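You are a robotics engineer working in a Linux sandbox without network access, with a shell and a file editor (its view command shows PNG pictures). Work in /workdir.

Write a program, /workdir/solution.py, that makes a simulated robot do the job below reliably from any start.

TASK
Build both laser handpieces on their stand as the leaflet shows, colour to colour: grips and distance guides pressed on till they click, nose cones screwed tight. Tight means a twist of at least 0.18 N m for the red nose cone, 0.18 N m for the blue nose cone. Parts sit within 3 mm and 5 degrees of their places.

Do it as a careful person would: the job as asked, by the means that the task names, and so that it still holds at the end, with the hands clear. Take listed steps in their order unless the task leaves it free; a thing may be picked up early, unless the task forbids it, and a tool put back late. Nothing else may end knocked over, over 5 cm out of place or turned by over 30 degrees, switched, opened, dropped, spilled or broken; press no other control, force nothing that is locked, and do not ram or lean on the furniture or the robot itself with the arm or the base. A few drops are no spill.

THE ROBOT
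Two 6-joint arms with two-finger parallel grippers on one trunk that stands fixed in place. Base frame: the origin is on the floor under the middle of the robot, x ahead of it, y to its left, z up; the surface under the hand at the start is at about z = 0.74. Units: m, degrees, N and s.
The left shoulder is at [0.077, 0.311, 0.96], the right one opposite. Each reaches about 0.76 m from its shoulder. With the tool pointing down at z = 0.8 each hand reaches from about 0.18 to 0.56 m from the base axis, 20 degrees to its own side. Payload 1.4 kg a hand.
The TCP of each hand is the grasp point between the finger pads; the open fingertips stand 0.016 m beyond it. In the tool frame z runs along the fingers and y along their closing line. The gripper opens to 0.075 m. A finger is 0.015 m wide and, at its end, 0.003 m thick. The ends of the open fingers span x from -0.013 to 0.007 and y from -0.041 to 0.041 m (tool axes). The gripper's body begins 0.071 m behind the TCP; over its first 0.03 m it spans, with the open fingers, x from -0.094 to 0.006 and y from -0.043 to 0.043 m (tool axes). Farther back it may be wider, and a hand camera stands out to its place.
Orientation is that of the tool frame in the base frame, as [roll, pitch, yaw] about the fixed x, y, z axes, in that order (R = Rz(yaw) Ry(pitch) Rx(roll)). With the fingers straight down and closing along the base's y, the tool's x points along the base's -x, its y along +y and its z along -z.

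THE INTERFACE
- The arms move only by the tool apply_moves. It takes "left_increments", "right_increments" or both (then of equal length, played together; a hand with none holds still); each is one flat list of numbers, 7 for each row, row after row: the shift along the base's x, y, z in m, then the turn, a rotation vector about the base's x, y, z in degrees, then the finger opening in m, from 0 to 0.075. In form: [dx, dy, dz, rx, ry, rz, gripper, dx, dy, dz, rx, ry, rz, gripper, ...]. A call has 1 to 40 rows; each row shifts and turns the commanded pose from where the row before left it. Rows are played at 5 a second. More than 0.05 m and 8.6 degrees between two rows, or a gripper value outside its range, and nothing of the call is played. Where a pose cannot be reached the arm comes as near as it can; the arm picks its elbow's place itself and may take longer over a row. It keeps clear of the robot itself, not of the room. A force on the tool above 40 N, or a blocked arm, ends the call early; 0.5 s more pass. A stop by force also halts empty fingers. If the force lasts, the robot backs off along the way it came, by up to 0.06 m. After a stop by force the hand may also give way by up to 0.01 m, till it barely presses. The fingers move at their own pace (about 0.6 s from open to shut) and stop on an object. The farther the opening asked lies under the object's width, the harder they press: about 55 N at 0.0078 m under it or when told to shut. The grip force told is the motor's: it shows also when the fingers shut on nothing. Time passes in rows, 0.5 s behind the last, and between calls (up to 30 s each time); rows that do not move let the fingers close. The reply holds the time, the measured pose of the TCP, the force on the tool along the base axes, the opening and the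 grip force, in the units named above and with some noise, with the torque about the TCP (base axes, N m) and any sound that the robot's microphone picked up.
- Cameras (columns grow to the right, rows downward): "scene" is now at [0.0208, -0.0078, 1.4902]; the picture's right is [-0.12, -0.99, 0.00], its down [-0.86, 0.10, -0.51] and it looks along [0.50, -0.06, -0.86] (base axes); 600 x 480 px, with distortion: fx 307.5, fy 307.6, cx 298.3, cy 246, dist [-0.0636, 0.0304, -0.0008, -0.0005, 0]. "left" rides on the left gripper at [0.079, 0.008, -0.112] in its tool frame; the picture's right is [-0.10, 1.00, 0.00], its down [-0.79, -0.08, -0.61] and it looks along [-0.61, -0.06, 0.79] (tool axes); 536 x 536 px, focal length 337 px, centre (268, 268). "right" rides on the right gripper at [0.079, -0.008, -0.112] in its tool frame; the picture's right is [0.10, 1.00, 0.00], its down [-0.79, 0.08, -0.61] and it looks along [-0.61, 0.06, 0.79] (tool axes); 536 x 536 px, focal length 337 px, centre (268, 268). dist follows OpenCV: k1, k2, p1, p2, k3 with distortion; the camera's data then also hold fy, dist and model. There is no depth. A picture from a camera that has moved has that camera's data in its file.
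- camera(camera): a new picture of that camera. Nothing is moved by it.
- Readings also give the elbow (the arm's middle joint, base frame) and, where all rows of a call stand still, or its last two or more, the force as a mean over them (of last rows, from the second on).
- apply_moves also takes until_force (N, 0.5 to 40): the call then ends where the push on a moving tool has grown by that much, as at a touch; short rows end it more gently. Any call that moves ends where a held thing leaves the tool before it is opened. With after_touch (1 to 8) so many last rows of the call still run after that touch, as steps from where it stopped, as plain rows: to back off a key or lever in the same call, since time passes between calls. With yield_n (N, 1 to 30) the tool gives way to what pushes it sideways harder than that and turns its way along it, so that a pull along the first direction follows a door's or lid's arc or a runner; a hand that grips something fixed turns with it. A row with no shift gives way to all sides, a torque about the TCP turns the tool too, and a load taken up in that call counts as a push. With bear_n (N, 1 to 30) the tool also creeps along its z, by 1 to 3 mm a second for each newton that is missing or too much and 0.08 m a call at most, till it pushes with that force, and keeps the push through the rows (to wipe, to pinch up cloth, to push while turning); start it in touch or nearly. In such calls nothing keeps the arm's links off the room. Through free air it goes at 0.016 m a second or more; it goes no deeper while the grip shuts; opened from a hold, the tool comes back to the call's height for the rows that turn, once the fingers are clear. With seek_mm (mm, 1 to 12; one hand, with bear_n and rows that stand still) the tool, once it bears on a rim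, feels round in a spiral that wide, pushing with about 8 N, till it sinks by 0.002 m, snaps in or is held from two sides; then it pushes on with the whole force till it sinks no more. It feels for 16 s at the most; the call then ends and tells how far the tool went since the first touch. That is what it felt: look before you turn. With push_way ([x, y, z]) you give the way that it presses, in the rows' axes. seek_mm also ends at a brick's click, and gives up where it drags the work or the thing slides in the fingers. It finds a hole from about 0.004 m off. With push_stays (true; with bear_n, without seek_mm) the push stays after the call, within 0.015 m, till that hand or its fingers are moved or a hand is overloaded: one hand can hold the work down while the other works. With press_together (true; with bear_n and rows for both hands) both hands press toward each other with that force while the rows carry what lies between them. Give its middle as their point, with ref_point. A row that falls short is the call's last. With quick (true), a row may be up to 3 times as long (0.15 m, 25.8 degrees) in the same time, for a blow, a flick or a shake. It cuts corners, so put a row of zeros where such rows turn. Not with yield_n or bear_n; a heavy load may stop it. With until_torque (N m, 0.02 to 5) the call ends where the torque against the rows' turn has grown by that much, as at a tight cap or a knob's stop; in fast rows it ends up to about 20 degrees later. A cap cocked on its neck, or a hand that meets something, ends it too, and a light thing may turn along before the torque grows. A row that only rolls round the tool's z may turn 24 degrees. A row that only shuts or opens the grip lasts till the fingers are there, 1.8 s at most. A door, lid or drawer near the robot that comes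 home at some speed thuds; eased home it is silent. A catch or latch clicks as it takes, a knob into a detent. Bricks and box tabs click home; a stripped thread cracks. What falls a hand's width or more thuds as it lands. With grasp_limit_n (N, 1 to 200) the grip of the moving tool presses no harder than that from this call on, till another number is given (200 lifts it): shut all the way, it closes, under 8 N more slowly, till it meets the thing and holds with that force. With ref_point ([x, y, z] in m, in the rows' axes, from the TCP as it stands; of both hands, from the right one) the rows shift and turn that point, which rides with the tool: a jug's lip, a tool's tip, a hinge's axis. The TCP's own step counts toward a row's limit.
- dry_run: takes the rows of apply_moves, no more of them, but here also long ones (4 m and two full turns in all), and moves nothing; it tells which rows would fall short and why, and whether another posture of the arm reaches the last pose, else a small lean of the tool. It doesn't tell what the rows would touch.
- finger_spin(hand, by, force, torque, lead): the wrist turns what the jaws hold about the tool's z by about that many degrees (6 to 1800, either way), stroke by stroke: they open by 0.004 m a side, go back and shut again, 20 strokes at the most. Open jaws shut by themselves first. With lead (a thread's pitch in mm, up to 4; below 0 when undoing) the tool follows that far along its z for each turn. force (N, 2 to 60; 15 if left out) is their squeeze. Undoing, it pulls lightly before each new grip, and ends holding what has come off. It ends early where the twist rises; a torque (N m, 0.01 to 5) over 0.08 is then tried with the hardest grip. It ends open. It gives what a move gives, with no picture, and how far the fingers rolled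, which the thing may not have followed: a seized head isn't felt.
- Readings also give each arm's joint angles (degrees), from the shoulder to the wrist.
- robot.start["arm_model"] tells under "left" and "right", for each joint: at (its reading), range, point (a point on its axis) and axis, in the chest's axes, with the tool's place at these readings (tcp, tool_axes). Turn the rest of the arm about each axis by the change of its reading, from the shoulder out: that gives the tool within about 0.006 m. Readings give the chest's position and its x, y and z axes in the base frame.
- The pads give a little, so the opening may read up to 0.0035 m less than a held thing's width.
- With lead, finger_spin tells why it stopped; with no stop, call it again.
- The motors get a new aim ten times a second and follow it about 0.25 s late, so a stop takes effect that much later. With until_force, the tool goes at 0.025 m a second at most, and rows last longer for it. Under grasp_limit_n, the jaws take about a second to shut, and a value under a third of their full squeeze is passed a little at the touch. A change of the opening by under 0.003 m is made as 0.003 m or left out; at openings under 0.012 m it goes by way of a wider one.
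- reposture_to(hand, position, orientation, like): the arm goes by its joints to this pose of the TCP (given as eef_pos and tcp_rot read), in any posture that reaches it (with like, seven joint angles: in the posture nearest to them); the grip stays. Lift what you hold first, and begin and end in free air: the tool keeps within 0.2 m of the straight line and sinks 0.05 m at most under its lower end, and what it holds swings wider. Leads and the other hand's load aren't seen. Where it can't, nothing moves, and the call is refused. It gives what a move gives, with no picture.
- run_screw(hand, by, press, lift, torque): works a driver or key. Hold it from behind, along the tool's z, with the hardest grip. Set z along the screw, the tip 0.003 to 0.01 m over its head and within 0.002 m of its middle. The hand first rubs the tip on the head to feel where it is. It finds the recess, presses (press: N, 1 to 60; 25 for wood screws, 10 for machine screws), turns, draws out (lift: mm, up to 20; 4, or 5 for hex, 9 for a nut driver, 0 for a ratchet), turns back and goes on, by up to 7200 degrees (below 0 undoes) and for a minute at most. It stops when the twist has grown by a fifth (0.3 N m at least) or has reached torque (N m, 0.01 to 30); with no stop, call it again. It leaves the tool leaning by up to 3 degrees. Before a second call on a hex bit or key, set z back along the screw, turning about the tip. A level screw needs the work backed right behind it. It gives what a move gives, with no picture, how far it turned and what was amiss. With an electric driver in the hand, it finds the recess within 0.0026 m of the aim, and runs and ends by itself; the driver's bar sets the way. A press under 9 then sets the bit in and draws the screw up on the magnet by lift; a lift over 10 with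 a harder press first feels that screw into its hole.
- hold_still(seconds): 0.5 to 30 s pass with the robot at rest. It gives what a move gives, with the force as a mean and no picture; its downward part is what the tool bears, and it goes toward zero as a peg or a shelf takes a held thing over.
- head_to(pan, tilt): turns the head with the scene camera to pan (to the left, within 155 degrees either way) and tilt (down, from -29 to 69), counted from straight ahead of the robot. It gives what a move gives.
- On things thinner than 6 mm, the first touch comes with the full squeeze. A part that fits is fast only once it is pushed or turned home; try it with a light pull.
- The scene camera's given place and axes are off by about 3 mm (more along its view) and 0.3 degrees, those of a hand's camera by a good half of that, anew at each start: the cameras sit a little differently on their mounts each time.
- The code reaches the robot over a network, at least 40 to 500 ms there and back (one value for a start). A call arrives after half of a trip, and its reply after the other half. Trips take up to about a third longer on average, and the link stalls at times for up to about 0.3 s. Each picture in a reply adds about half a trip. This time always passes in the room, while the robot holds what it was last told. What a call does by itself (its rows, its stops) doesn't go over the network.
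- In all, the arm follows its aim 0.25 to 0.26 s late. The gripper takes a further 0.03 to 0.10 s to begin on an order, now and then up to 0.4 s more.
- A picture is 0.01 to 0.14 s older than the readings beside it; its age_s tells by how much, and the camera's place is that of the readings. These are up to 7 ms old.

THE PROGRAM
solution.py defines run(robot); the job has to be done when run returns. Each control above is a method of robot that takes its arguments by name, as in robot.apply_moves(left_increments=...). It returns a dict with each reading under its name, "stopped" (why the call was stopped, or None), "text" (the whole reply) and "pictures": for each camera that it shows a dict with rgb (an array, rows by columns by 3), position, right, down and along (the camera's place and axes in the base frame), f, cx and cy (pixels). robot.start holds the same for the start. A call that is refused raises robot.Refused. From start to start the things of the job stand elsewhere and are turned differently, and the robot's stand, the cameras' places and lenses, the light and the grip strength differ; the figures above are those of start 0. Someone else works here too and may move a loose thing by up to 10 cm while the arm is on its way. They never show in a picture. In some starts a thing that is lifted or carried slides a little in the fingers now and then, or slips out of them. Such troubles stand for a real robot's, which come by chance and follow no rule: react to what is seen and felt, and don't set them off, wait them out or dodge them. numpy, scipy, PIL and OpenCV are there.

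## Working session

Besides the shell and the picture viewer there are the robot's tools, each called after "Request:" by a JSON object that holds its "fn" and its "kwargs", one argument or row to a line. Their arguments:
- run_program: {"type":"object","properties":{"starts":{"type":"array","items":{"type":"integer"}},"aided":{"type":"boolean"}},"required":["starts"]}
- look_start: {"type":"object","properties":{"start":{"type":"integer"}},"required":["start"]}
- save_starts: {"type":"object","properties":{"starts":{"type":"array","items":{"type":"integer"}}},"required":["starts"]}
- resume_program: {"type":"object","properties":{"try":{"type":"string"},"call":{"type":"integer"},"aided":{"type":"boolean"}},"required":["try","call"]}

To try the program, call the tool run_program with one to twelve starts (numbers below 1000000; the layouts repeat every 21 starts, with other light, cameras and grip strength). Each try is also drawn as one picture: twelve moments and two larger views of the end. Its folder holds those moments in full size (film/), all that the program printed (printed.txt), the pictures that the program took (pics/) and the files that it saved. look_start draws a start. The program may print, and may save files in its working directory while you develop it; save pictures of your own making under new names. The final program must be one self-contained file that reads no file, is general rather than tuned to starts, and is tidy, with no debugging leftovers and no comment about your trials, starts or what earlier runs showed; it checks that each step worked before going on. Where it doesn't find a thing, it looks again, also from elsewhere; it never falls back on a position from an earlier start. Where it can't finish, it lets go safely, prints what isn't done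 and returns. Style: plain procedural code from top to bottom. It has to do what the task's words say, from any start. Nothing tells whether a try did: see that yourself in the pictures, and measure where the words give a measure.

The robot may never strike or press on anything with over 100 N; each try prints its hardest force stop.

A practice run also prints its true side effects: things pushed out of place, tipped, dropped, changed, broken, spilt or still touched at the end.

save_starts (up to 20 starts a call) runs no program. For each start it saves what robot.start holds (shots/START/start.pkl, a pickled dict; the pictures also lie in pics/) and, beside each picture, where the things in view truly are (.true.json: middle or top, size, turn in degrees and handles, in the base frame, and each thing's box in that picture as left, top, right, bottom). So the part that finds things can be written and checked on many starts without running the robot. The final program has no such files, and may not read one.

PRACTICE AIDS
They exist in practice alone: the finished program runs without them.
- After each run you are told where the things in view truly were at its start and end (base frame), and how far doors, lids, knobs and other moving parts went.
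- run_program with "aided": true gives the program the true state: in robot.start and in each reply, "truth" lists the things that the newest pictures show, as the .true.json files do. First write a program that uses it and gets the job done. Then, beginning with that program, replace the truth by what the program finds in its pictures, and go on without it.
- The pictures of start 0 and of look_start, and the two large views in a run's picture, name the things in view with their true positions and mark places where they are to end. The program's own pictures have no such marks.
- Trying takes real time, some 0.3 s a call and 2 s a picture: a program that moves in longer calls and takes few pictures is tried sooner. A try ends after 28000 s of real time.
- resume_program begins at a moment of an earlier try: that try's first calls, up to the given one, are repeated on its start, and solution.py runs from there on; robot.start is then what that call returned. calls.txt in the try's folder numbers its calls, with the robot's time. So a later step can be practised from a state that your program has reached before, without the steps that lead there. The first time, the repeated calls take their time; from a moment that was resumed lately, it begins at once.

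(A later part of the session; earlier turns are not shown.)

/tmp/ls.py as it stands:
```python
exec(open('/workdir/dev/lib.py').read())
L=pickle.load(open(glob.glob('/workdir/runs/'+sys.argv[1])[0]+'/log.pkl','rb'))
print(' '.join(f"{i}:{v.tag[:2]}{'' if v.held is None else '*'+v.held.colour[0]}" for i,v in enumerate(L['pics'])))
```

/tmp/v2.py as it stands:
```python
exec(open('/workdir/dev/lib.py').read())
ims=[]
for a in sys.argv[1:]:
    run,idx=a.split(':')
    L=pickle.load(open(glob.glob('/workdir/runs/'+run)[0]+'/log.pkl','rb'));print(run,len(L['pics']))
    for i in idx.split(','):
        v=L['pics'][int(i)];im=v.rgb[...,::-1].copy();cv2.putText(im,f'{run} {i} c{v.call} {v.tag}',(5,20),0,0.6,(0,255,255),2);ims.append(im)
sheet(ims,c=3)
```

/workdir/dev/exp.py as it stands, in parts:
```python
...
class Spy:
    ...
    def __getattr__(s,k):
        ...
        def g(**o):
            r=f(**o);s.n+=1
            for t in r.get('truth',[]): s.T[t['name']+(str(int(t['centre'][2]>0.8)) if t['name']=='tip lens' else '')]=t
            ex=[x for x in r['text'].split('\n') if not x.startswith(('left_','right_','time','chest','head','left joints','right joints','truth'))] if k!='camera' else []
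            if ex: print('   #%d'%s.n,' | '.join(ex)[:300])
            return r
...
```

```bash
cd /workdir && awk '/^===== guide blue/{c++} c==1' runs/036_start136/printed.txt | grep -v "^route\|there\|  down\|stops so far: [0-9], the hardest at 4. N$\|  feel\|press[0-9] \|press1[0-9]\|press2[0-36]" | cut -c1-190 | sed -n '30,75p'; echo ....;  awk '/^===== guide blue/{c++} c==1' runs/036_start136/printed.txt | grep "#" | grep -v "stops so far: [0-9], the hardest at 4. N$" | cut -c1-200; grep -h "#" runs/036_start137/printed.txt | grep -v "stops so far: [0-9], the hardest at 4. N$\|torque grew" | cut -c1-200; python3 /tmp/ls.py 036_start136 | tail -c 1200
```

```text
loose [-1.52  0.    0.43] 0.56 0.57
grasp [-0.41 -0.08  0.43]
held [-0.19  0.12  0.65] 1.05 0.62 39
held [-0.02  0.14 -0.05] 0.12 0.66 5
stack cone [-0.47 -1.05  0.48] 0.74 102.85
  press29 e [ -5.63  -0.28 -20.58] t [6.2 1.1] F [-6.1  0.6 28.1] w 31.1
  press30 e [ -6.05  -0.55 -20.32] t [7.4 1.5] F [-4.8 -0.1 26.5] w 31.1
  press32 e [ -6.46  -0.52 -20.43] t [8.6 1.7] F [-1.8  0.8 30. ] w 30.8
held [ 2.21 -0.08  0.51] -7.83 0.55 39
stack cone [0.18 0.46 0.19] 0.76 97.28
  press29 e [ -4.72  -1.19 -19.68] t [5.  1.3] F [-5.7  1.6 26.9] w 30.8
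  press30 e [ -4.81  -1.87 -19.65] t [6.  1.5] F [-4.6  0.6 26.8] w 30.8
  press32 e [ -4.85  -2.18 -19.67] t [6.9 1.7] F [-3.   0.9 29.1] w 30.8
   #971 stops so far: 1 | stopped in row 5 (right hand): the arm was blocked; the commanded pose is now the measured one
   #972 stops so far: 1
   #973 stops so far: 1
   #974 stops so far: 1
   #975 stops so far: 1
   #976 stops so far: 1
held [1.42 0.   0.4 ] -5.00 0.51 39
stack cone [-0.37  1.37  0.25] 0.69 87.13
   #978 stops so far: 1
   #979 stops so far: 1
   #980 stops so far: 1
   #981 stops so far: 1
   #982 stops so far: 1
   #983 stops so far: 1
   #984 stops so far: 1
   #985 stops so far: 1
   #986 stops so far: 1
   #987 stops so far: 1
   #988 stops so far: 1
   #989 stops so far: 1
   #990 stops so far: 1
   #991 stops so far: 1
   #992 stops so far: 1
   #993 stops so far: 1
  press29 e [ -3.25  -1.71 -19.46] t [1.6 0.8] F [-4.3  0.2 25.2] w 30.8
   #994 stops so far: 1
   #995 stops so far: 1
  press30 e [ -2.98  -2.   -17.67] t [1.4 0.9] F [-0.   0.9 28.2] w 30.8
   #996 stops so far: 1
   #997 stops so far: 1
  press32 e [ -3.15  -2.05 -19.79] t [1.7 0.9] F [-2.4  0.  29.4] w 30.8
   #998 stops so far: 1
   #999 stops so far: 1
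....
   #830 heard: thud
   #971 stops so far: 1 | stopped in row 5 (right hand): the arm was blocked; the commanded pose is now the measured one
   #972 stops so far: 1
   #973 stops so far: 1
   #974 stops so far: 1
   #975 stops so far: 1
   #976 stops so far: 1
   #978 stops so far: 1
   #979 stops so far: 1
   #980 stops so far: 1
   #981 stops so far: 1
   #982 stops so far: 1
   #983 stops so far: 1
   #984 stops so far: 1
   #985 stops so far: 1
   #986 stops so far: 1
   #987 stops so far: 1
   #988 stops so far: 1
   #989 stops so far: 1
   #990 stops so far: 1
   #991 stops so far: 1
   #992 stops so far: 1
   #993 stops so far: 1
   #994 stops so far: 1
   #995 stops so far: 1
   #996 stops so far: 1
   #997 stops so far: 1
   #998 stops so far: 1
   #999 stops so far: 1
   #1000 stops so far: 1
   #1001 stops so far: 1
   #1002 stops so far: 1
   #1003 stops so far: 1
   #1004 stops so far: 1
   #1005 stops so far: 1
   #1007 stops so far: 1
   #1008 stops so far: 1
   #1009 stops so far: 1
   #1010 stops so far: 1
   #1011 stops so far: 1
   #1012 stops so far: 1
   #1013 stops so far: 1
   #1014 stops so far: 1
   #1015 stops so far: 1
   #1016 stops so far: 1
   #1017 stops so far: 1
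   #1018 stops so far: 1
   #1019 stops so far: 1
   #1020 stops so far: 1
   #1021 stops so far: 1
   #1022 stops so far: 1
   #1023 stops so far: 1
   #1024 stops so far: 1
   #1025 stops so far: 1
   #1026 stops so far: 1
   #1027 stops so far: 1
   #1028 stops so far: 1
   #1029 stops so far: 1
   #1030 stops so far: 1
   #1031 stops so far: 1
   #1032 stops so far: 1
   #1033 stops so far: 1
   #1034 stops so far: 1
   #1036 stops so far: 1
   #1037 stops so far: 1
   #1038 stops so far: 1
   #1039 stops so far: 1
   #1040 stops so far: 1
   #1041 stops so far: 1
   #1042 stops so far: 1
   #1043 stops so far: 1
   #1044 stops so far: 1
   #1045 stops so far: 1
   #1046 stops so far: 1
   #1047 stops so far: 1
   #1048 stops so far: 1
   #1049 stops so far: 1
   #1050 stops so far: 1
   #1051 stops so far: 1
   #1052 stops so far: 1
   #1053 stops so far: 1
   #1054 stops so far: 1
   #1055 stops so far: 1
   #1056 stops so far: 1
   #1057 stops so far: 1
   #1058 stops so far: 1
   #1059 stops so far: 1
   #1060 stops so far: 1
   #1061 stops so far: 1
   #1063 stops so far: 1
   #1064 stops so far: 1
   #1065 stops so far: 1
   #1066 stops so far: 1
   #1067 stops so far: 1
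   #1068 stops so far: 1
   #1069 stops so far: 1
   #1070 stops so far: 1
   #1071 stops so far: 1
   #1072 stops so far: 1
   #1073 stops so far: 1
   #1074 stops so far: 1
   #1075 stops so far: 1
   #1076 stops so far: 1
   #1077 stops so far: 1
   #1078 stops so far: 1
   #1079 stops so far: 1
   #1080 stops so far: 1
   #1081 stops so far: 1
   #1082 stops so far: 1
   #1083 stops so far: 1
   #1084 stops so far: 1
   #1085 stops so far: 1
   #1086 stops so far: 1
   #1087 stops so far: 1
   #1088 stops so far: 1
   #1089 stops so far: 1
   #1090 stops so far: 1
   #1091 stops so far: 1
   #1093 stops so far: 1
   #1094 stops so far: 1
   #1095 stops so far: 1
   #1096 stops so far: 1
   #1097 stops so far: 1
   #1098 stops so far: 1
   #1099 stops so far: 1
   #1101 stops so far: 1
   #1103 stops so far: 1
   #1105 stops so far: 1
   #1107 stops so far: 1
   #1109 stops so far: 1
   #1111 stops so far: 1
   #1113 stops so far: 1
   #1114 stops so far: 1
   #1115 stops so far: 1
   #1116 stops so far: 1
   #1117 stops so far: 1
   #1119 stops so far: 1
   #1120 stops so far: 1
   #1121 stops so far: 1
   #1123 stops so far: 1
   #1124 stops so far: 1
   #1125 stops so far: 1
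   #1126 stops so far: 1
   #1127 stops so far: 1
   #1128 stops so far: 1
   #1129 stops so far: 1
   #1130 stops so far: 1
   #1131 stops so far: 1
   #1132 stops so far: 1
   #1133 stops so far: 1
   #1134 stops so far: 1
   #1135 stops so far: 1
   #1136 stops so far: 1
   #1137 stops so far: 1
   #1138 stops so far: 1
   #1139 stops so far: 1
   #1140 stops so far: 1
   #1141 stops so far: 1
   #1142 stops so far: 1
   #1143 stops so far: 1
   #1144 stops so far: 1
   #1145 stops so far: 1
   #1146 stops so far: 1
   #1147 stops so far: 1
   #1148 stops so far: 1
   #1149 stops so far: 1
   #1150 stops so far: 1
   #1151 stops so far: 1
   #1152 stops so far: 1
   #1153 stops so far: 1
   #1155 stops so far: 1
   #1156 stops so far: 1
   #1157 stops so far: 1
   #1158 stops so far: 1
   #1159 stops so far: 1
   #1160 stops so far: 1
   #1161 stops so far: 1
   #1162 stops so far: 1
   #1163 stops so far: 1
   #1164 stops so far: 1
   #1165 stops so far: 1
   #1166 stops so far: 1
   #1167 stops so far: 1
   #1168 stops so far: 1
   #1169 stops so far: 1
   #1170 stops so far: 1
   #1171 stops so far: 1
   #1172 stops so far: 1
   #1173 stops so far: 1
   #1174 stops so far: 1
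   #1175 stops so far: 1
   #1176 stops so far: 1
   #1177 stops so far: 1
   #1178 stops so far: 1
   #1179 stops so far: 1
   #1180 stops so far: 1
   #1181 stops so far: 1
   #1182 stops so far: 1
   #1183 stops so far: 1
   #1185 stops so far: 1
   #1186 stops so far: 1
   #1187 stops so far: 1
   #1188 stops so far: 1
   #1189 stops so far: 1
   #1190 stops so far: 1
   #1191 stops so far: 1
   #1192 stops so far: 1
   #1193 stops so far: 1
   #1194 stops so far: 1
   #1195 stops so far: 1
   #1196 stops so far: 1
   #1197 stops so far: 1
   #1198 stops so far: 1
   #1199 stops so far: 1
   #1200 stops so far: 1
   #1201 stops so far: 1
   #1202 stops so far: 1
   #1203 stops so far: 1
   #1204 stops so far: 1
   #1205 stops so far: 1
   #1206 stops so far: 1
   #1207 stops so far: 1
   #1208 stops so far: 1
   #1209 stops so far: 1
   #1210 stops so far: 1
   #1211 stops so far: 1
   #1213 stops so far: 1
   #1214 stops so far: 1
   #1215 stops so far: 1
   #1216 stops so far: 1
   #1217 stops so far: 1
   #1218 stops so far: 1
   #1219 stops so far: 1
   #1220 stops so far: 1
   #1221 stops so far: 1
   #1222 stops so far: 1
   #1223 stops so far: 1
   #1224 stops so far: 1
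   #1225 stops so far: 1
   #1226 stops so far: 1
   #1227 stops so far: 1
   #1228 stops so far: 1
   #1229 stops so far: 1
   #1230 stops so far: 1
   #1231 stops so far: 1
   #1232 stops so far: 1
   #1233 stops so far: 1
   #1234 stops so far: 1
   #1235 stops so far: 1
   #1236 stops so far: 1
   #1237 stops so far: 1
   #1238 stops so far: 1
   #1239 stops so far: 1
   #1240 stops so far: 1
   #1241 stops so far: 1
   #1242 stops so far: 1
   #1243 stops so far: 1
   #1245 stops so far: 1
   #1246 stops so far: 1
   #1247 stops so far: 1
   #1248 stops so far: 1
   #1249 stops so far: 1
   #1250 stops so far: 1
   #1251 stops so far: 1
   #1252 stops so far: 1
   #1253 stops so far: 1
   #1254 stops so far: 1
   #1255 stops so far: 1
   #1256 stops so far: 1
   #1257 stops so far: 1
   #1258 stops so far: 1
   #1259 stops so far: 1
   #1260 stops so far: 1
   #1261 stops so far: 1
   #1262 stops so far: 1
   #1263 stops so far: 1
   #1264 stops so far: 1
   #1265 stops so far: 1
   #1266 stops so far: 1
   #1267 stops so far: 1
   #1268 stops so far: 1
   #1269 stops so far: 1
   #1270 stops so far: 1
   #1271 stops so far: 1
   #1272 stops so far: 1
   #1273 stops so far: 1
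   #1274 stops so far: 1
   #1275 stops so far: 1
   #1277 stops so far: 1
   #1278 stops so far: 1
   #1279 stops so far: 1
   #1280 stops so far: 1
   #1281 stops so far: 1
   #1282 stops so far: 1
   #1283 stops so far: 1
   #1284 stops so far: 1
   #1285 stops so far: 1
   #1286 stops so far: 1
   #1287 stops so far: 1
   #1288 stops so far: 1
   #1289 stops so far: 1
   #1290 stops so far: 1
   #1291 stops so far: 1
   #1292 stops so far: 1
   #1293 stops so far: 1
   #1294 stops so far: 1
   #1295 stops so far: 1
   #1296 stops so far: 1
   #1297 stops so far: 1
   #1298 stops so far: 1
   #1299 stops so far: 1
   #1300 stops so far: 1
   #1301 stops so far: 1
   #1303 stops so far: 1
   #1304 stops so far: 1
   #1305 stops so far: 1
   #1306 stops so far: 1
   #1307 stops so far: 1
   #1308 stops so far: 1
   #1309 stops so far: 1
   #1311 stops so far: 1
   #1313 stops so far: 1
   #1315 stops so far: 1
   #1317 stops so far: 1
   #1319 stops so far: 1
   #1321 stops so far: 1
   #1323 stops so far: 1
   #1324 stops so far: 1
   #1325 stops so far: 1
   #1326 stops so far: 1
   #1327 stops so far: 1
   #1328 stops so far: 1
   #1330 stops so far: 1
   #1331 stops so far: 1
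   #1332 stops so far: 1
   #1334 stops so far: 1
   #1335 stops so far: 1
   #1336 stops so far: 1
   #1337 stops so far: 1
   #1338 stops so far: 1
   #1339 stops so far: 1
   #1340 stops so far: 1
   #1341 stops so far: 1
   #1342 stops so far: 1
   #1343 stops so far: 1
   #1344 stops so far: 1
   #1345 stops so far: 1
   #1346 stops so far: 1
   #1347 stops so far: 1
   #1348 stops so far: 1
   #1349 stops so far: 1
   #1350 stops so far: 1
   #1351 stops so far: 1
   #1352 stops so far: 1
   #1353 stops so far: 1
   #1354 stops so far: 1
   #1355 stops so far: 1
   #1356 stops so far: 1
   #1357 stops so far: 1
   #1358 stops so far: 1
   #1359 stops so far: 1
   #1360 stops so far: 1
   #1361 stops so far: 1
   #1362 stops so far: 1
   #1363 stops so far: 1
   #1364 stops so far: 1
   #1365 stops so far: 1
   #1366 stops so far: 1
   #1368 stops so far: 1
   #1369 stops so far: 1
   #1370 stops so far: 1
   #1371 stops so far: 1
   #1372 stops so far: 1
   #1373 stops so far: 1
   #1374 stops so far: 1
   #1375 stops so far: 1
   #1376 stops so far: 1
   #1377 stops so far: 1
   #1378 stops so far: 1
   #1379 stops so far: 1
   #1380 stops so far: 1
   #1381 stops so far: 1
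   #1382 stops so far: 1
   #1383 stops so far: 1
   #1384 stops so far: 1
   #1385 stops so far: 1
   #1386 stops so far: 1
   #1387 stops so far: 1
   #1388 stops so far: 1
   #1389 stops so far: 1
   #1390 stops so far: 1
   #1391 stops so far: 1
   #1392 stops so far: 1
   #1393 stops so far: 1
   #1394 stops so far: 1
   #1396 stops so far: 1
   #1397 stops so far: 1
   #1398 stops so far: 1
   #1399 stops so far: 1
   #1400 stops so far: 1
   #1401 stops so far: 1
   #1402 stops so far: 1
   #1403 stops so far: 1
   #1404 stops so far: 1
   #1405 stops so far: 1
   #1406 stops so far: 1
   #1407 stops so far: 1
   #1408 stops so far: 1
   #1409 stops so far: 1
   #1410 stops so far: 1
   #1411 stops so far: 1
   #1412 stops so far: 1
   #1413 stops so far: 1
   #1414 stops so far: 1
   #1415 stops so far: 1
   #1416 stops so far: 1
   #1417 stops so far: 1
   #1418 stops so far: 1
   #1419 stops so far: 1
   #1420 stops so far: 1
   #1421 stops so far: 1
   #1422 stops so far: 1
   #1424 stops so far: 1
   #1425 stops so far: 1
   #1426 stops so far: 1
   #1427 stops so far: 1
   #1428 stops so far: 1
   #1429 stops so far: 1
   #1430 stops so far: 1
   #1431 stops so far: 1
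   #1432 stops so far: 1
   #1433 stops so far: 1
   #1434 stops so far: 1
   #1435 stops so far: 1
   #1436 stops so far: 1
   #1437 stops so far: 1
   #1438 stops so far: 1
   #1439 stops so far: 1
   #1440 stops so far: 1
   #1441 stops so far: 1
   #1442 stops so far: 1
   #1443 stops so far: 1
   #1444 stops so far: 1
   #1445 stops so far: 1
   #1446 stops so far: 1
   #1447 stops so far: 1
   #1448 stops so far: 1
   #1449 stops so far: 1
   #1451 stops so far: 1
   #1452 stops so far: 1
   #1453 stops so far: 1
   #1454 stops so far: 1
   #1455 stops so far: 1
   #1456 stops so far: 1
   #1457 stops so far: 1
   #1458 stops so far: 1
   #1459 stops so far: 1
   #1460 stops so far: 1
   #1461 stops so far: 1
   #1462 stops so far: 1
   #1463 stops so far: 1
   #1464 stops so far: 1
   #1465 stops so far: 1
   #1466 stops so far: 1
   #1467 stops so far: 1
   #1468 stops so far: 1
   #1469 stops so far: 1
   #1470 stops so far: 1
   #1471 stops so far: 1
   #1472 stops so far: 1
   #1473 stops so far: 1
   #1474 stops so far: 1
   #1475 stops so far: 1
   #1476 stops so far: 1
   #1477 stops so far: 1
   #1478 stops so far: 1
   #1479 stops so far: 1
   #1480 stops so far: 1
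   #1481 stops so far: 1
   #1482 stops so far: 1
   #1483 stops so far: 1
   #1485 stops so far: 1
   #1486 stops so far: 1
   #1487 stops so far: 1
   #1488 stops so far: 1
   #1489 stops so far: 1
   #1490 stops so far: 1
   #1491 stops so far: 1
   #1492 stops so far: 1
   #1493 stops so far: 1
   #1494 stops so far: 1
   #1495 stops so far: 1
   #1496 stops so far: 1
   #1497 stops so far: 1
   #1498 stops so far: 1
   #1499 stops so far: 1
   #1500 stops so far: 1
   #1501 stops so far: 1
   #1502 stops so far: 1
   #1503 stops so far: 1
   #1504 stops so far: 1
   #1505 stops so far: 1
   #1506 stops so far: 1
   #1507 stops so far: 1
   #1508 stops so far: 1
   #1509 stops so far: 1
   #1510 stops so far: 1
   #1511 stops so far: 1
   #1512 stops so far: 1
   #1513 stops so far: 1
   #1514 stops so far: 1
   #1515 stops so far: 1
   #1517 stops so far: 1
   #1518 stops so far: 1
   #1519 stops so far: 1
   #1520 stops so far: 1
   #1521 stops so far: 1
   #1522 stops so far: 1
   #1523 stops so far: 1
   #1525 stops so far: 1
   #1527 stops so far: 1
   #1529 stops so far: 1
   #1531 stops so far: 1
   #1533 stops so far: 1
   #1535 stops so far: 1
   #1537 stops so far: 1
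   #1538 stops so far: 1
< truncated lines 575-1082 >
   #2082 stops so far: 1
   #2083 stops so far: 1
   #2084 stops so far: 1
   #2085 stops so far: 1
   #2086 stops so far: 1
   #2087 stops so far: 1
   #2088 stops so far: 1
   #2089 stops so far: 1
   #2090 stops so far: 1
   #2091 stops so far: 1
   #2092 stops so far: 1
   #2093 stops so far: 1
   #2094 stops so far: 1
   #2095 stops so far: 1
   #2096 stops so far: 1
   #2097 stops so far: 1
   #2098 stops so far: 1
   #2099 stops so far: 1
   #2100 stops so far: 1
   #2101 stops so far: 1
   #2102 stops so far: 1
   #2103 stops so far: 1
   #2104 stops so far: 1
   #2105 stops so far: 1
   #2106 stops so far: 1
   #2107 stops so far: 1
   #2108 stops so far: 1
   #2109 stops so far: 1
   #2110 stops so far: 1
   #2111 stops so far: 1
   #2112 stops so far: 1
   #2113 stops so far: 1
   #2115 stops so far: 1
   #2116 stops so far: 1
   #2117 stops so far: 1
   #2118 stops so far: 1
   #2119 stops so far: 1
   #2120 stops so far: 1
   #2121 stops so far: 1
   #2122 stops so far: 1
   #2123 stops so far: 1
   #2124 stops so far: 1
   #2125 stops so far: 1
   #2126 stops so far: 1
   #2127 stops so far: 1
   #2128 stops so far: 1
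   #2129 stops so far: 1
   #2130 stops so far: 1
   #2131 stops so far: 1
   #2132 stops so far: 1
   #2133 stops so far: 1
   #2134 stops so far: 1
   #2135 stops so far: 1
   #2136 stops so far: 1
   #2137 stops so far: 1
   #2138 stops so far: 1
   #2139 stops so far: 1
   #2140 stops so far: 1
   #2141 stops so far: 1
   #2142 stops so far: 1
   #2143 stops so far: 1
   #2144 stops so far: 1
   #2146 stops so far: 1
   #2147 stops so far: 1
   #2148 stops so far: 1
   #2149 stops so far: 1
   #2150 stops so far: 1
   #2151 stops so far: 1
   #2152 stops so far: 1
   #2153 stops so far: 1
   #2154 stops so far: 1
   #2155 stops so far: 1
   #2156 stops so far: 1
   #2157 stops so far: 1
   #2158 stops so far: 1
   #2159 stops so far: 1
   #2160 stops so far: 1
   #2161 stops so far: 1
   #2162 stops so far: 1
   #2163 stops so far: 1
   #2164 stops so far: 1
   #2165 stops so far: 1
   #2166 stops so far: 1
   #2167 stops so far: 1
   #2168 stops so far: 1
   #2169 stops so far: 1
   #2170 stops so far: 1
   #2171 stops so far: 1
   #2172 stops so far: 1
   #2173 stops so far: 1
   #2174 stops so far: 1
   #2175 stops so far: 1
   #2176 stops so far: 1
   #2178 stops so far: 1
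   #2179 stops so far: 1
   #2180 stops so far: 1
   #2181 stops so far: 1
   #2182 stops so far: 1
   #2183 stops so far: 1
   #2184 stops so far: 1
   #2186 stops so far: 1
   #2188 stops so far: 1
   #2190 stops so far: 1
   #2192 stops so far: 1
   #2194 stops so far: 1
   #2196 stops so far: 1
   #2198 stops so far: 1
   #2199 stops so far: 1
   #2200 stops so far: 1
   #2201 stops so far: 1
   #2202 stops so far: 1
   #2204 stops so far: 1
   #2205 stops so far: 1
   #2206 stops so far: 1
   #2208 stops so far: 1
   #2209 stops so far: 1
   #2210 stops so far: 1
   #2211 stops so far: 1
   #2212 stops so far: 1
   #2213 stops so far: 1
   #2214 stops so far: 1
   #2215 stops so far: 1
   #2216 stops so far: 1
   #2217 stops so far: 1
   #2218 stops so far: 1
   #2219 stops so far: 1
   #2220 stops so far: 1
   #2221 stops so far: 1
   #2222 stops so far: 1
   #2223 stops so far: 1
   #2224 stops so far: 1
   #2225 stops so far: 1
   #2226 stops so far: 1
   #2227 stops so far: 1
   #2228 stops so far: 1
   #2229 stops so far: 1
   #2230 stops so far: 1
   #2231 stops so far: 1
   #2232 stops so far: 1
   #2233 stops so far: 1
   #2234 stops so far: 1
   #2235 stops so far: 1
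   #2236 stops so far: 1
   #2237 stops so far: 1
   #2238 stops so far: 1
   #2239 stops so far: 1
   #2241 stops so far: 1
   #2242 stops so far: 1
   #2243 stops so far: 1
   #2244 stops so far: 1
   #2245 stops so far: 1
   #2246 stops so far: 1
   #2247 stops so far: 1
   #2248 stops so far: 1
   #2249 stops so far: 1
   #2250 stops so far: 1
   #2251 stops so far: 1
   #2252 stops so far: 1
   #2253 stops so far: 1
   #2254 stops so far: 1
   #2255 stops so far: 1
   #2256 stops so far: 1
   #2257 stops so far: 1
   #2258 stops so far: 1
   #2259 stops so far: 1
   #2260 stops so far: 1
   #2261 stops so far: 1
   #2262 stops so far: 1
   #2263 stops so far: 1
   #2264 stops so far: 1
   #2265 stops so far: 1
   #2266 stops so far: 1
   #2267 stops so far: 1
   #2268 stops so far: 1
   #2269 stops so far: 1
   #2271 stops so far: 1
   #2272 stops so far: 1
   #2273 stops so far: 1
   #2274 stops so far: 1
   #2275 stops so far: 1
   #2276 stops so far: 1
   #2277 stops so far: 1
   #2278 stops so far: 1
   #2279 stops so far: 1
   #2280 stops so far: 1
   #2281 stops so far: 1
   #2282 stops so far: 1
   #2283 stops so far: 1
   #2284 stops so far: 1
   #2285 stops so far: 1
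   #2286 stops so far: 1
   #2287 stops so far: 1
   #2288 stops so far: 1
   #2289 stops so far: 1
   #2290 stops so far: 1
   #2291 stops so far: 1
   #2292 stops so far: 1
   #2293 stops so far: 1
   #2294 stops so far: 1
   #2295 stops so far: 1
   #2296 stops so far: 1
   #2297 stops so far: 1
   #2298 stops so far: 1
   #2299 stops so far: 1
   #2300 stops so far: 1
   #2301 stops so far: 1
   #2302 stops so far: 1
   #2303 stops so far: 1
   #2305 stops so far: 1
   #2306 stops so far: 1
   #2307 stops so far: 1
   #2308 stops so far: 1
   #2309 stops so far: 1
   #2310 stops so far: 1
   #2311 stops so far: 1
   #2312 stops so far: 1
   #2313 stops so far: 1
   #2314 stops so far: 1
   #2315 stops so far: 1
   #2316 stops so far: 1
   #2317 stops so far: 1
   #2318 stops so far: 1
   #2319 stops so far: 1
   #2320 stops so far: 1
   #2321 stops so far: 1
   #2322 stops so far: 1
   #2323 stops so far: 1
   #2324 stops so far: 1
   #2325 stops so far: 1
   #2326 stops so far: 1
   #2327 stops so far: 1
   #2328 stops so far: 1
   #2329 stops so far: 1
   #2330 stops so far: 1
   #2331 stops so far: 1
   #2332 stops so far: 1
   #2333 stops so far: 1
   #2334 stops so far: 1
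   #2335 stops so far: 1
   #2336 stops so far: 1
   #2337 stops so far: 1
   #2338 stops so far: 1
   #2340 stops so far: 1
   #2341 stops so far: 1
   #2342 stops so far: 1
   #2343 stops so far: 1
   #2344 stops so far: 1
   #2345 stops so far: 1
   #2346 stops so far: 1
   #2347 stops so far: 1
   #2348 stops so far: 1
   #2349 stops so far: 1
   #2350 stops so far: 1
   #2351 stops so far: 1
   #2352 stops so far: 1
   #2353 stops so far: 1
   #2354 stops so far: 1
   #2355 stops so far: 1
   #2356 stops so far: 1
   #2357 stops so far: 1
   #2358 stops so far: 1
   #2359 stops so far: 1
   #2360 stops so far: 1
   #2361 stops so far: 1
   #2362 stops so far: 1
   #2363 stops so far: 1
   #2364 stops so far: 1
   #2365 stops so far: 1
   #2366 stops so far: 1
   #2367 stops so far: 1
   #2368 stops so far: 1
   #2369 stops so far: 1
   #2370 stops so far: 1
   #2371 stops so far: 1
   #2372 stops so far: 1
   #2373 stops so far: 1
   #2374 stops so far: 1
   #2376 stops so far: 1
   #2377 stops so far: 1
   #2378 stops so far: 1
   #2379 stops so far: 1
   #2380 stops so far: 1
   #2381 stops so far: 1
   #2382 stops so far: 1
   #2383 stops so far: 1
   #2384 stops so far: 1
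   #2385 stops so far: 1
   #2386 stops so far: 1
   #2387 stops so far: 1
   #2388 stops so far: 1
   #2389 stops so far: 1
   #2390 stops so far: 1
   #2391 stops so far: 1
   #2392 stops so far: 1
   #2393 stops so far: 1
   #2394 stops so far: 1
   #2395 stops so far: 1
   #2396 stops so far: 1
   #2397 stops so far: 1
   #2398 stops so far: 1
   #2399 stops so far: 1
   #2400 stops so far: 1
   #2401 stops so far: 1
   #2402 stops so far: 1
   #2403 stops so far: 1
   #2404 stops so far: 1
   #2405 stops so far: 1
   #2406 stops so far: 1
   #2407 stops so far: 1
   #2409 stops so far: 1
   #2410 stops so far: 1
   #2411 stops so far: 1
   #2412 stops so far: 1
   #2413 stops so far: 1
   #2414 stops so far: 1
   #2415 stops so far: 1
   #2417 stops so far: 1
   #2419 stops so far: 1
   #2421 stops so far: 1
   #2423 stops so far: 1
   #2425 stops so far: 1
   #2427 stops so far: 1
   #2429 stops so far: 1
   #2430 stops so far: 1
   #2431 stops so far: 1
   #2432 stops so far: 1
   #2433 stops so far: 1
   #2434 stops so far: 1
   #2435 stops so far: 1
   #2436 stops so far: 1
   #2437 stops so far: 1
   #2439 stops so far: 1
   #2440 stops so far: 1
   #2441 stops so far: 1
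   #2443 stops so far: 1
   #2444 stops so far: 1
   #2445 stops so far: 1
   #2446 stops so far: 1
   #2447 stops so far: 1
   #2448 stops so far: 1
   #2449 stops so far: 1
   #2450 stops so far: 1
   #2451 stops so far: 1
   #2452 stops so far: 1
   #2453 stops so far: 1
   #2454 stops so far: 1
   #2455 stops so far: 1
   #2456 stops so far: 1
   #2457 stops so far: 1
   #2458 stops so far: 1
   #2459 stops so far: 1
   #2460 stops so far: 1
   #2461 stops so far: 1
   #2462 stops so far: 1
   #2463 stops so far: 1
   #2464 stops so far: 1
   #2465 stops so far: 1
   #2466 stops so far: 1
   #2467 stops so far: 1
   #2468 stops so far: 1
   #2469 stops so far: 1
   #2470 stops so far: 1
   #2471 stops so far: 1
   #2472 stops so far: 1
   #2473 stops so far: 1
   #2474 stops so far: 1
   #2475 stops so far: 1
   #2476 stops so far: 1
   #2478 stops so far: 1
   #2479 stops so far: 1
   #2480 stops so far: 1
   #2481 stops so far: 1
   #2482 stops so far: 1
   #2483 stops so far: 1
   #2484 stops so far: 1
   #2485 stops so far: 1
   #2486 stops so far: 1
   #2487 stops so far: 1
   #2488 stops so far: 1
   #2489 stops so far: 1
   #2490 stops so far: 1
   #2491 stops so far: 1
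   #2492 stops so far: 1
   #2493 stops so far: 1
   #2494 stops so far: 1
   #2495 stops so far: 1
   #2496 stops so far: 1
   #2497 stops so far: 1
   #2498 stops so far: 1
   #2499 stops so far: 1
   #2500 stops so far: 1
   #2501 stops so far: 1
   #2502 stops so far: 1
   #2503 stops so far: 1
   #2504 stops so far: 1
   #2505 stops so far: 1
   #2506 stops so far: 1
   #2507 stops so far: 1
   #2508 stops so far: 1
   #2509 stops so far: 1
   #2510 stops so far: 1
   #2512 stops so far: 1
   #2513 stops so far: 1
   #2514 stops so far: 1
   #2515 stops so far: 1
   #2516 stops so far: 1
   #2517 stops so far: 1
   #2518 stops so far: 1
   #2519 stops so far: 1
   #2520 stops so far: 1
   #2521 stops so far: 1
   #2522 stops so far: 1
   #2523 stops so far: 1
   #2524 stops so far: 1
   #2525 stops so far: 1
   #2526 stops so far: 1
   #2527 stops so far: 1
   #2528 stops so far: 1
   #2529 stops so far: 1
   #2530 stops so far: 1
   #2531 stops so far: 1
   #2532 stops so far: 1
   #2533 stops so far: 1
   #2534 stops so far: 1
   #2535 stops so far: 1
   #2536 stops so far: 1
   #2537 stops so far: 1
   #2538 stops so far: 1
   #2539 stops so far: 1
   #2540 stops so far: 1
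   #2541 stops so far: 1
   #2542 stops so far: 1
   #2543 stops so far: 1
   #2544 stops so far: 1
   #2545 stops so far: 1
   #2546 stops so far: 1
   #2547 stops so far: 1
   #2548 stops so far: 1
   #2550 stops so far: 1
   #2551 stops so far: 1
   #2552 stops so far: 1
   #2553 stops so far: 1
   #2554 stops so far: 1
   #2555 stops so far: 1
   #2556 stops so far: 1
   #2557 stops so far: 1
   #2558 stops so far: 1
   #2559 stops so far: 1
   #2560 stops so far: 1
   #2561 stops so far: 1
   #2562 stops so far: 1
   #2563 stops so far: 1
   #2564 stops so far: 1
   #2565 stops so far: 1
   #2566 stops so far: 1
   #2567 stops so far: 1
   #2568 stops so far: 1
   #2569 stops so far: 1
   #2570 stops so far: 1
   #2571 stops so far: 1
   #2572 stops so far: 1
   #2573 stops so far: 1
   #2574 stops so far: 1
   #2575 stops so far: 1
   #2576 stops so far: 1
   #2577 stops so far: 2 | stopped in row 9 (right hand): the arm was blocked; the commanded pose is now the measured one
   #2578 stops so far: 2
   #2579 stops so far: 2
   #2580 stops so far: 2
   #2581 stops so far: 2
   #2582 stops so far: 2
   #2583 stops so far: 2
   #2584 stops so far: 2
   #2585 stops so far: 2
   #2587 stops so far: 2
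   #2588 stops so far: 2
   #2589 stops so far: 2
   #2590 stops so far: 2
   #2591 stops so far: 2
   #2592 stops so far: 2
   #2593 stops so far: 2
   #2594 stops so far: 2
   #2595 stops so far: 2
   #2596 stops so far: 2
   #2597 stops so far: 2
   #2598 stops so far: 2
   #2599 stops so far: 2
   #2600 stops so far: 2
   #2601 stops so far: 2
   #2602 stops so far: 2
   #2603 stops so far: 3, the hardest at 40 N | stopped in row 4 (right hand): the force on the tool passed its limit at 40 N (the readings are from after the stop); the commanded pose is now the meas
   #2604 stops so far: 4, the hardest at 40 N | stopped in row 18 (right hand): the force on the tool passed its limit at 40 N (the readings are from after the stop); the commanded pose is now the mea
   #2606 stops so far: 5, the hardest at 41 N | stopped in row 7 (right hand): the force on the tool passed its limit at 41 N (the readings are from after the stop); the commanded pose is now the meas
   #2608 stops so far: 6, the hardest at 42 N | stopped in row 7 (right hand): the force on the tool passed its limit at 42 N (the readings are from after the stop); the commanded pose is now the meas
   #60 heard: snap
   #127 heard: snap
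   #175 stops so far: 1, the hardest at 44 N | stopped in row 2 (right hand): the force on the tool passed its limit at 44 N (the readings are from after the stop); the commanded pose is now the measu
   #187 stops so far: 2, the hardest at 44 N | stopped in row 2 (right hand): the force on the tool passed its limit at 44 N (the readings are from after the stop); the commanded pose is now the measu
   #198 stops so far: 3, the hardest at 44 N | stopped in row 2 (right hand): the force on the tool passed its limit at 44 N (the readings are from after the stop); the commanded pose is now the measu
167:gu 168:gu 169:gu 170:gu 171:gu 172:gu 173:gu 174:gu 175:gu 176:gu 177:gu 178:gu 179:gu 180:gu 181:gu 182:gu*b 183:gu*b 184:gu 185:gu 186:gu 187:gu 188:gu 189:gu 190:gu 191:gu 192:gu 193:gu 194:gu 195:gu 196:gu 197:gu*b 198:gu*b 199:gu*b 200:gu*b 201:gu*b 202:gu*b 203:gu*b 204:gu*b 205:gu 206:gu 207:gu 208:gu 209:gu 210:gu 211:gu 212:gu*b 213:gu*b 214:gu*b 215:gu*b 216:gu*b 217:gu*b 218:gu*b 219:gu*b 220:gu 221:gu 222:gu 223:gu 224:gu 225:gu 226:gu 227:gu*b 228:gu*b 229:gu*b 230:gu*b 231:gu*b 232:gu*b 233:gu*b 234:gu*b 235:gu 236:gu 237:gu 238:gu 239:gu 240:gu 241:gu 242:gu*b 243:gu*b 244:gu*b 245:gu*b 246:gu*b 247:gu*b 248:gu*b 249:gu*b 250:gu 251:gu 252:gu 253:gu 254:gu 255:gu 256:gu 257:gu*b 258:gu*b 259:gu*b 260:gu*b 261:gu*b 262:gu*b 263:gu*b 264:gu*b 265:gu 266:gu 267:gu 268:gu 269:gu 270:gu 271:gu 272:gu*b 273:gu*b 274:gu*b 275:gu*b 276:gu*b 277:gu*b 278:gu*b 279:gu*b 280:gu 281:gu 282:gu 283:gu 284:gu 285:gu 286:gu 287:gu*b 288:gu*b 289:gu*b 290:gu*b 291:gu*b 292:gu*b 293:gu*b 294:gu*b 295:gu 296:gu 297:gu 298:gu 299:gu 300:gu 301:gu 302:gu*b 303:gu*b 304:gu*b 305:gu*b 306:gu*b 307:gu*b 308:gu*b 309:gu*b 310:gu 311:gu 312:gu 313:gu 314:gu 315:gu 316:gu 317:gu*b 318:gu*b
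```

```bash
cd /workdir && sed -i "s/'right joints','truth'))/'right joints','truth','stops so far'))/" dev/exp.py && sed -i '/stops so far: [0-9]*\(, the hardest at [0-9]* N\)\?$/d' runs/03[56]_*/printed.txt && python3 /tmp/v2.py 036_start136:196,198,199,213,303,317; grep -n "true True\|^find tip" runs/036_start136/printed.txt | tail -2 | cut -c1-120; tail -32 runs/036_start136/printed.txt | cut -c1-130
```

```text
036_start136 319
1993:   true True [([0.289, -0.033, 0.767], -121.0, 0)]
2195:   true True [([0.32, 0.01, 0.767], -123.0, 0)]
route 0.12
route 0.13
route 0.13
find guide blue [320.04  10.05 741.14] [0. 0. 1.] 0.58 205.72
   true True [([0.32, 0.01, 0.767], -123.0, 0)]
plan 1.67 right 50.00 30.19 25
route 0.09
route 0.05
   there guide blue 0.56
route 0.03
loose [ 0.23 -2.6  -0.24] 0.51 0.55
loose [-0.31 -0.51 -0.64] 0.55 0.51
grasp [-0.39 -0.28 -0.37]
held [2.12 0.1  1.45] -0.89 0.70 5
route 0.04
held [ 0.64  0.06 -0.27] -0.36 0.67 5
stack cone [-0.09 -0.   -0.21] 0.75 90.37
  down e [ 0.04 -0.44 -1.21] t [ 1.1 -0.5] F [3.2 0.9 1.8] w 31.3
  down e [ 0.1  -0.42 -1.29] t [ 0.6 -0.5] F [2.9 0.6 3.8] w 31.3
  down e [ 0.1  -0.19 -1.28] t [ 0.1 -0.6] F [3.  0.1 3.6] w 31.3
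  feel0.0 e [-0.02 -0.47 -1.79] t [-0.1 -0.6] F [0.3 0.4 3.5] w 31.3
  feel0.0 e [-0.07 -0.47 -2.17] t [-0.2 -0.6] F [0.9 0.  6.8] w 31.3
  feel1.0 e [ -1.25  -0.2  -10.2 ] t [ 0.5 -0.8] F [1.6 0.4 2.6] w 31.3
  press5 e [ -0.95   0.3  -11.67] t [ 0.6 -0.4] F [-1.  -0.3  8.5] w 31.3
  press8 e [ -1.16   0.51 -12.88] t [ 1.  -0.1] F [-3.  -0.2 11.6] w 31.3
  press11 e [ -1.53   0.63 -13.87] t [1.7 0.1] F [-4.6  0.4 15.2] w 31.3
  press14 e [ -2.18   0.46 -15.08] t [2.3 0.1] F [-5.1 -0.3 17.5] w 31.3
  press5 e [ -1.69   0.67 -13.4 ] t [2.3 0. ] F [-5.8 -0.9  7.2] w 31.3
  press1 e [ -1.7    0.51 -12.4 ] t [2.4 0.1] F [-4.9  0.1  3.4] w 31.3
route 0.04
Both handpieces are built.
                                                                                                                                  
```

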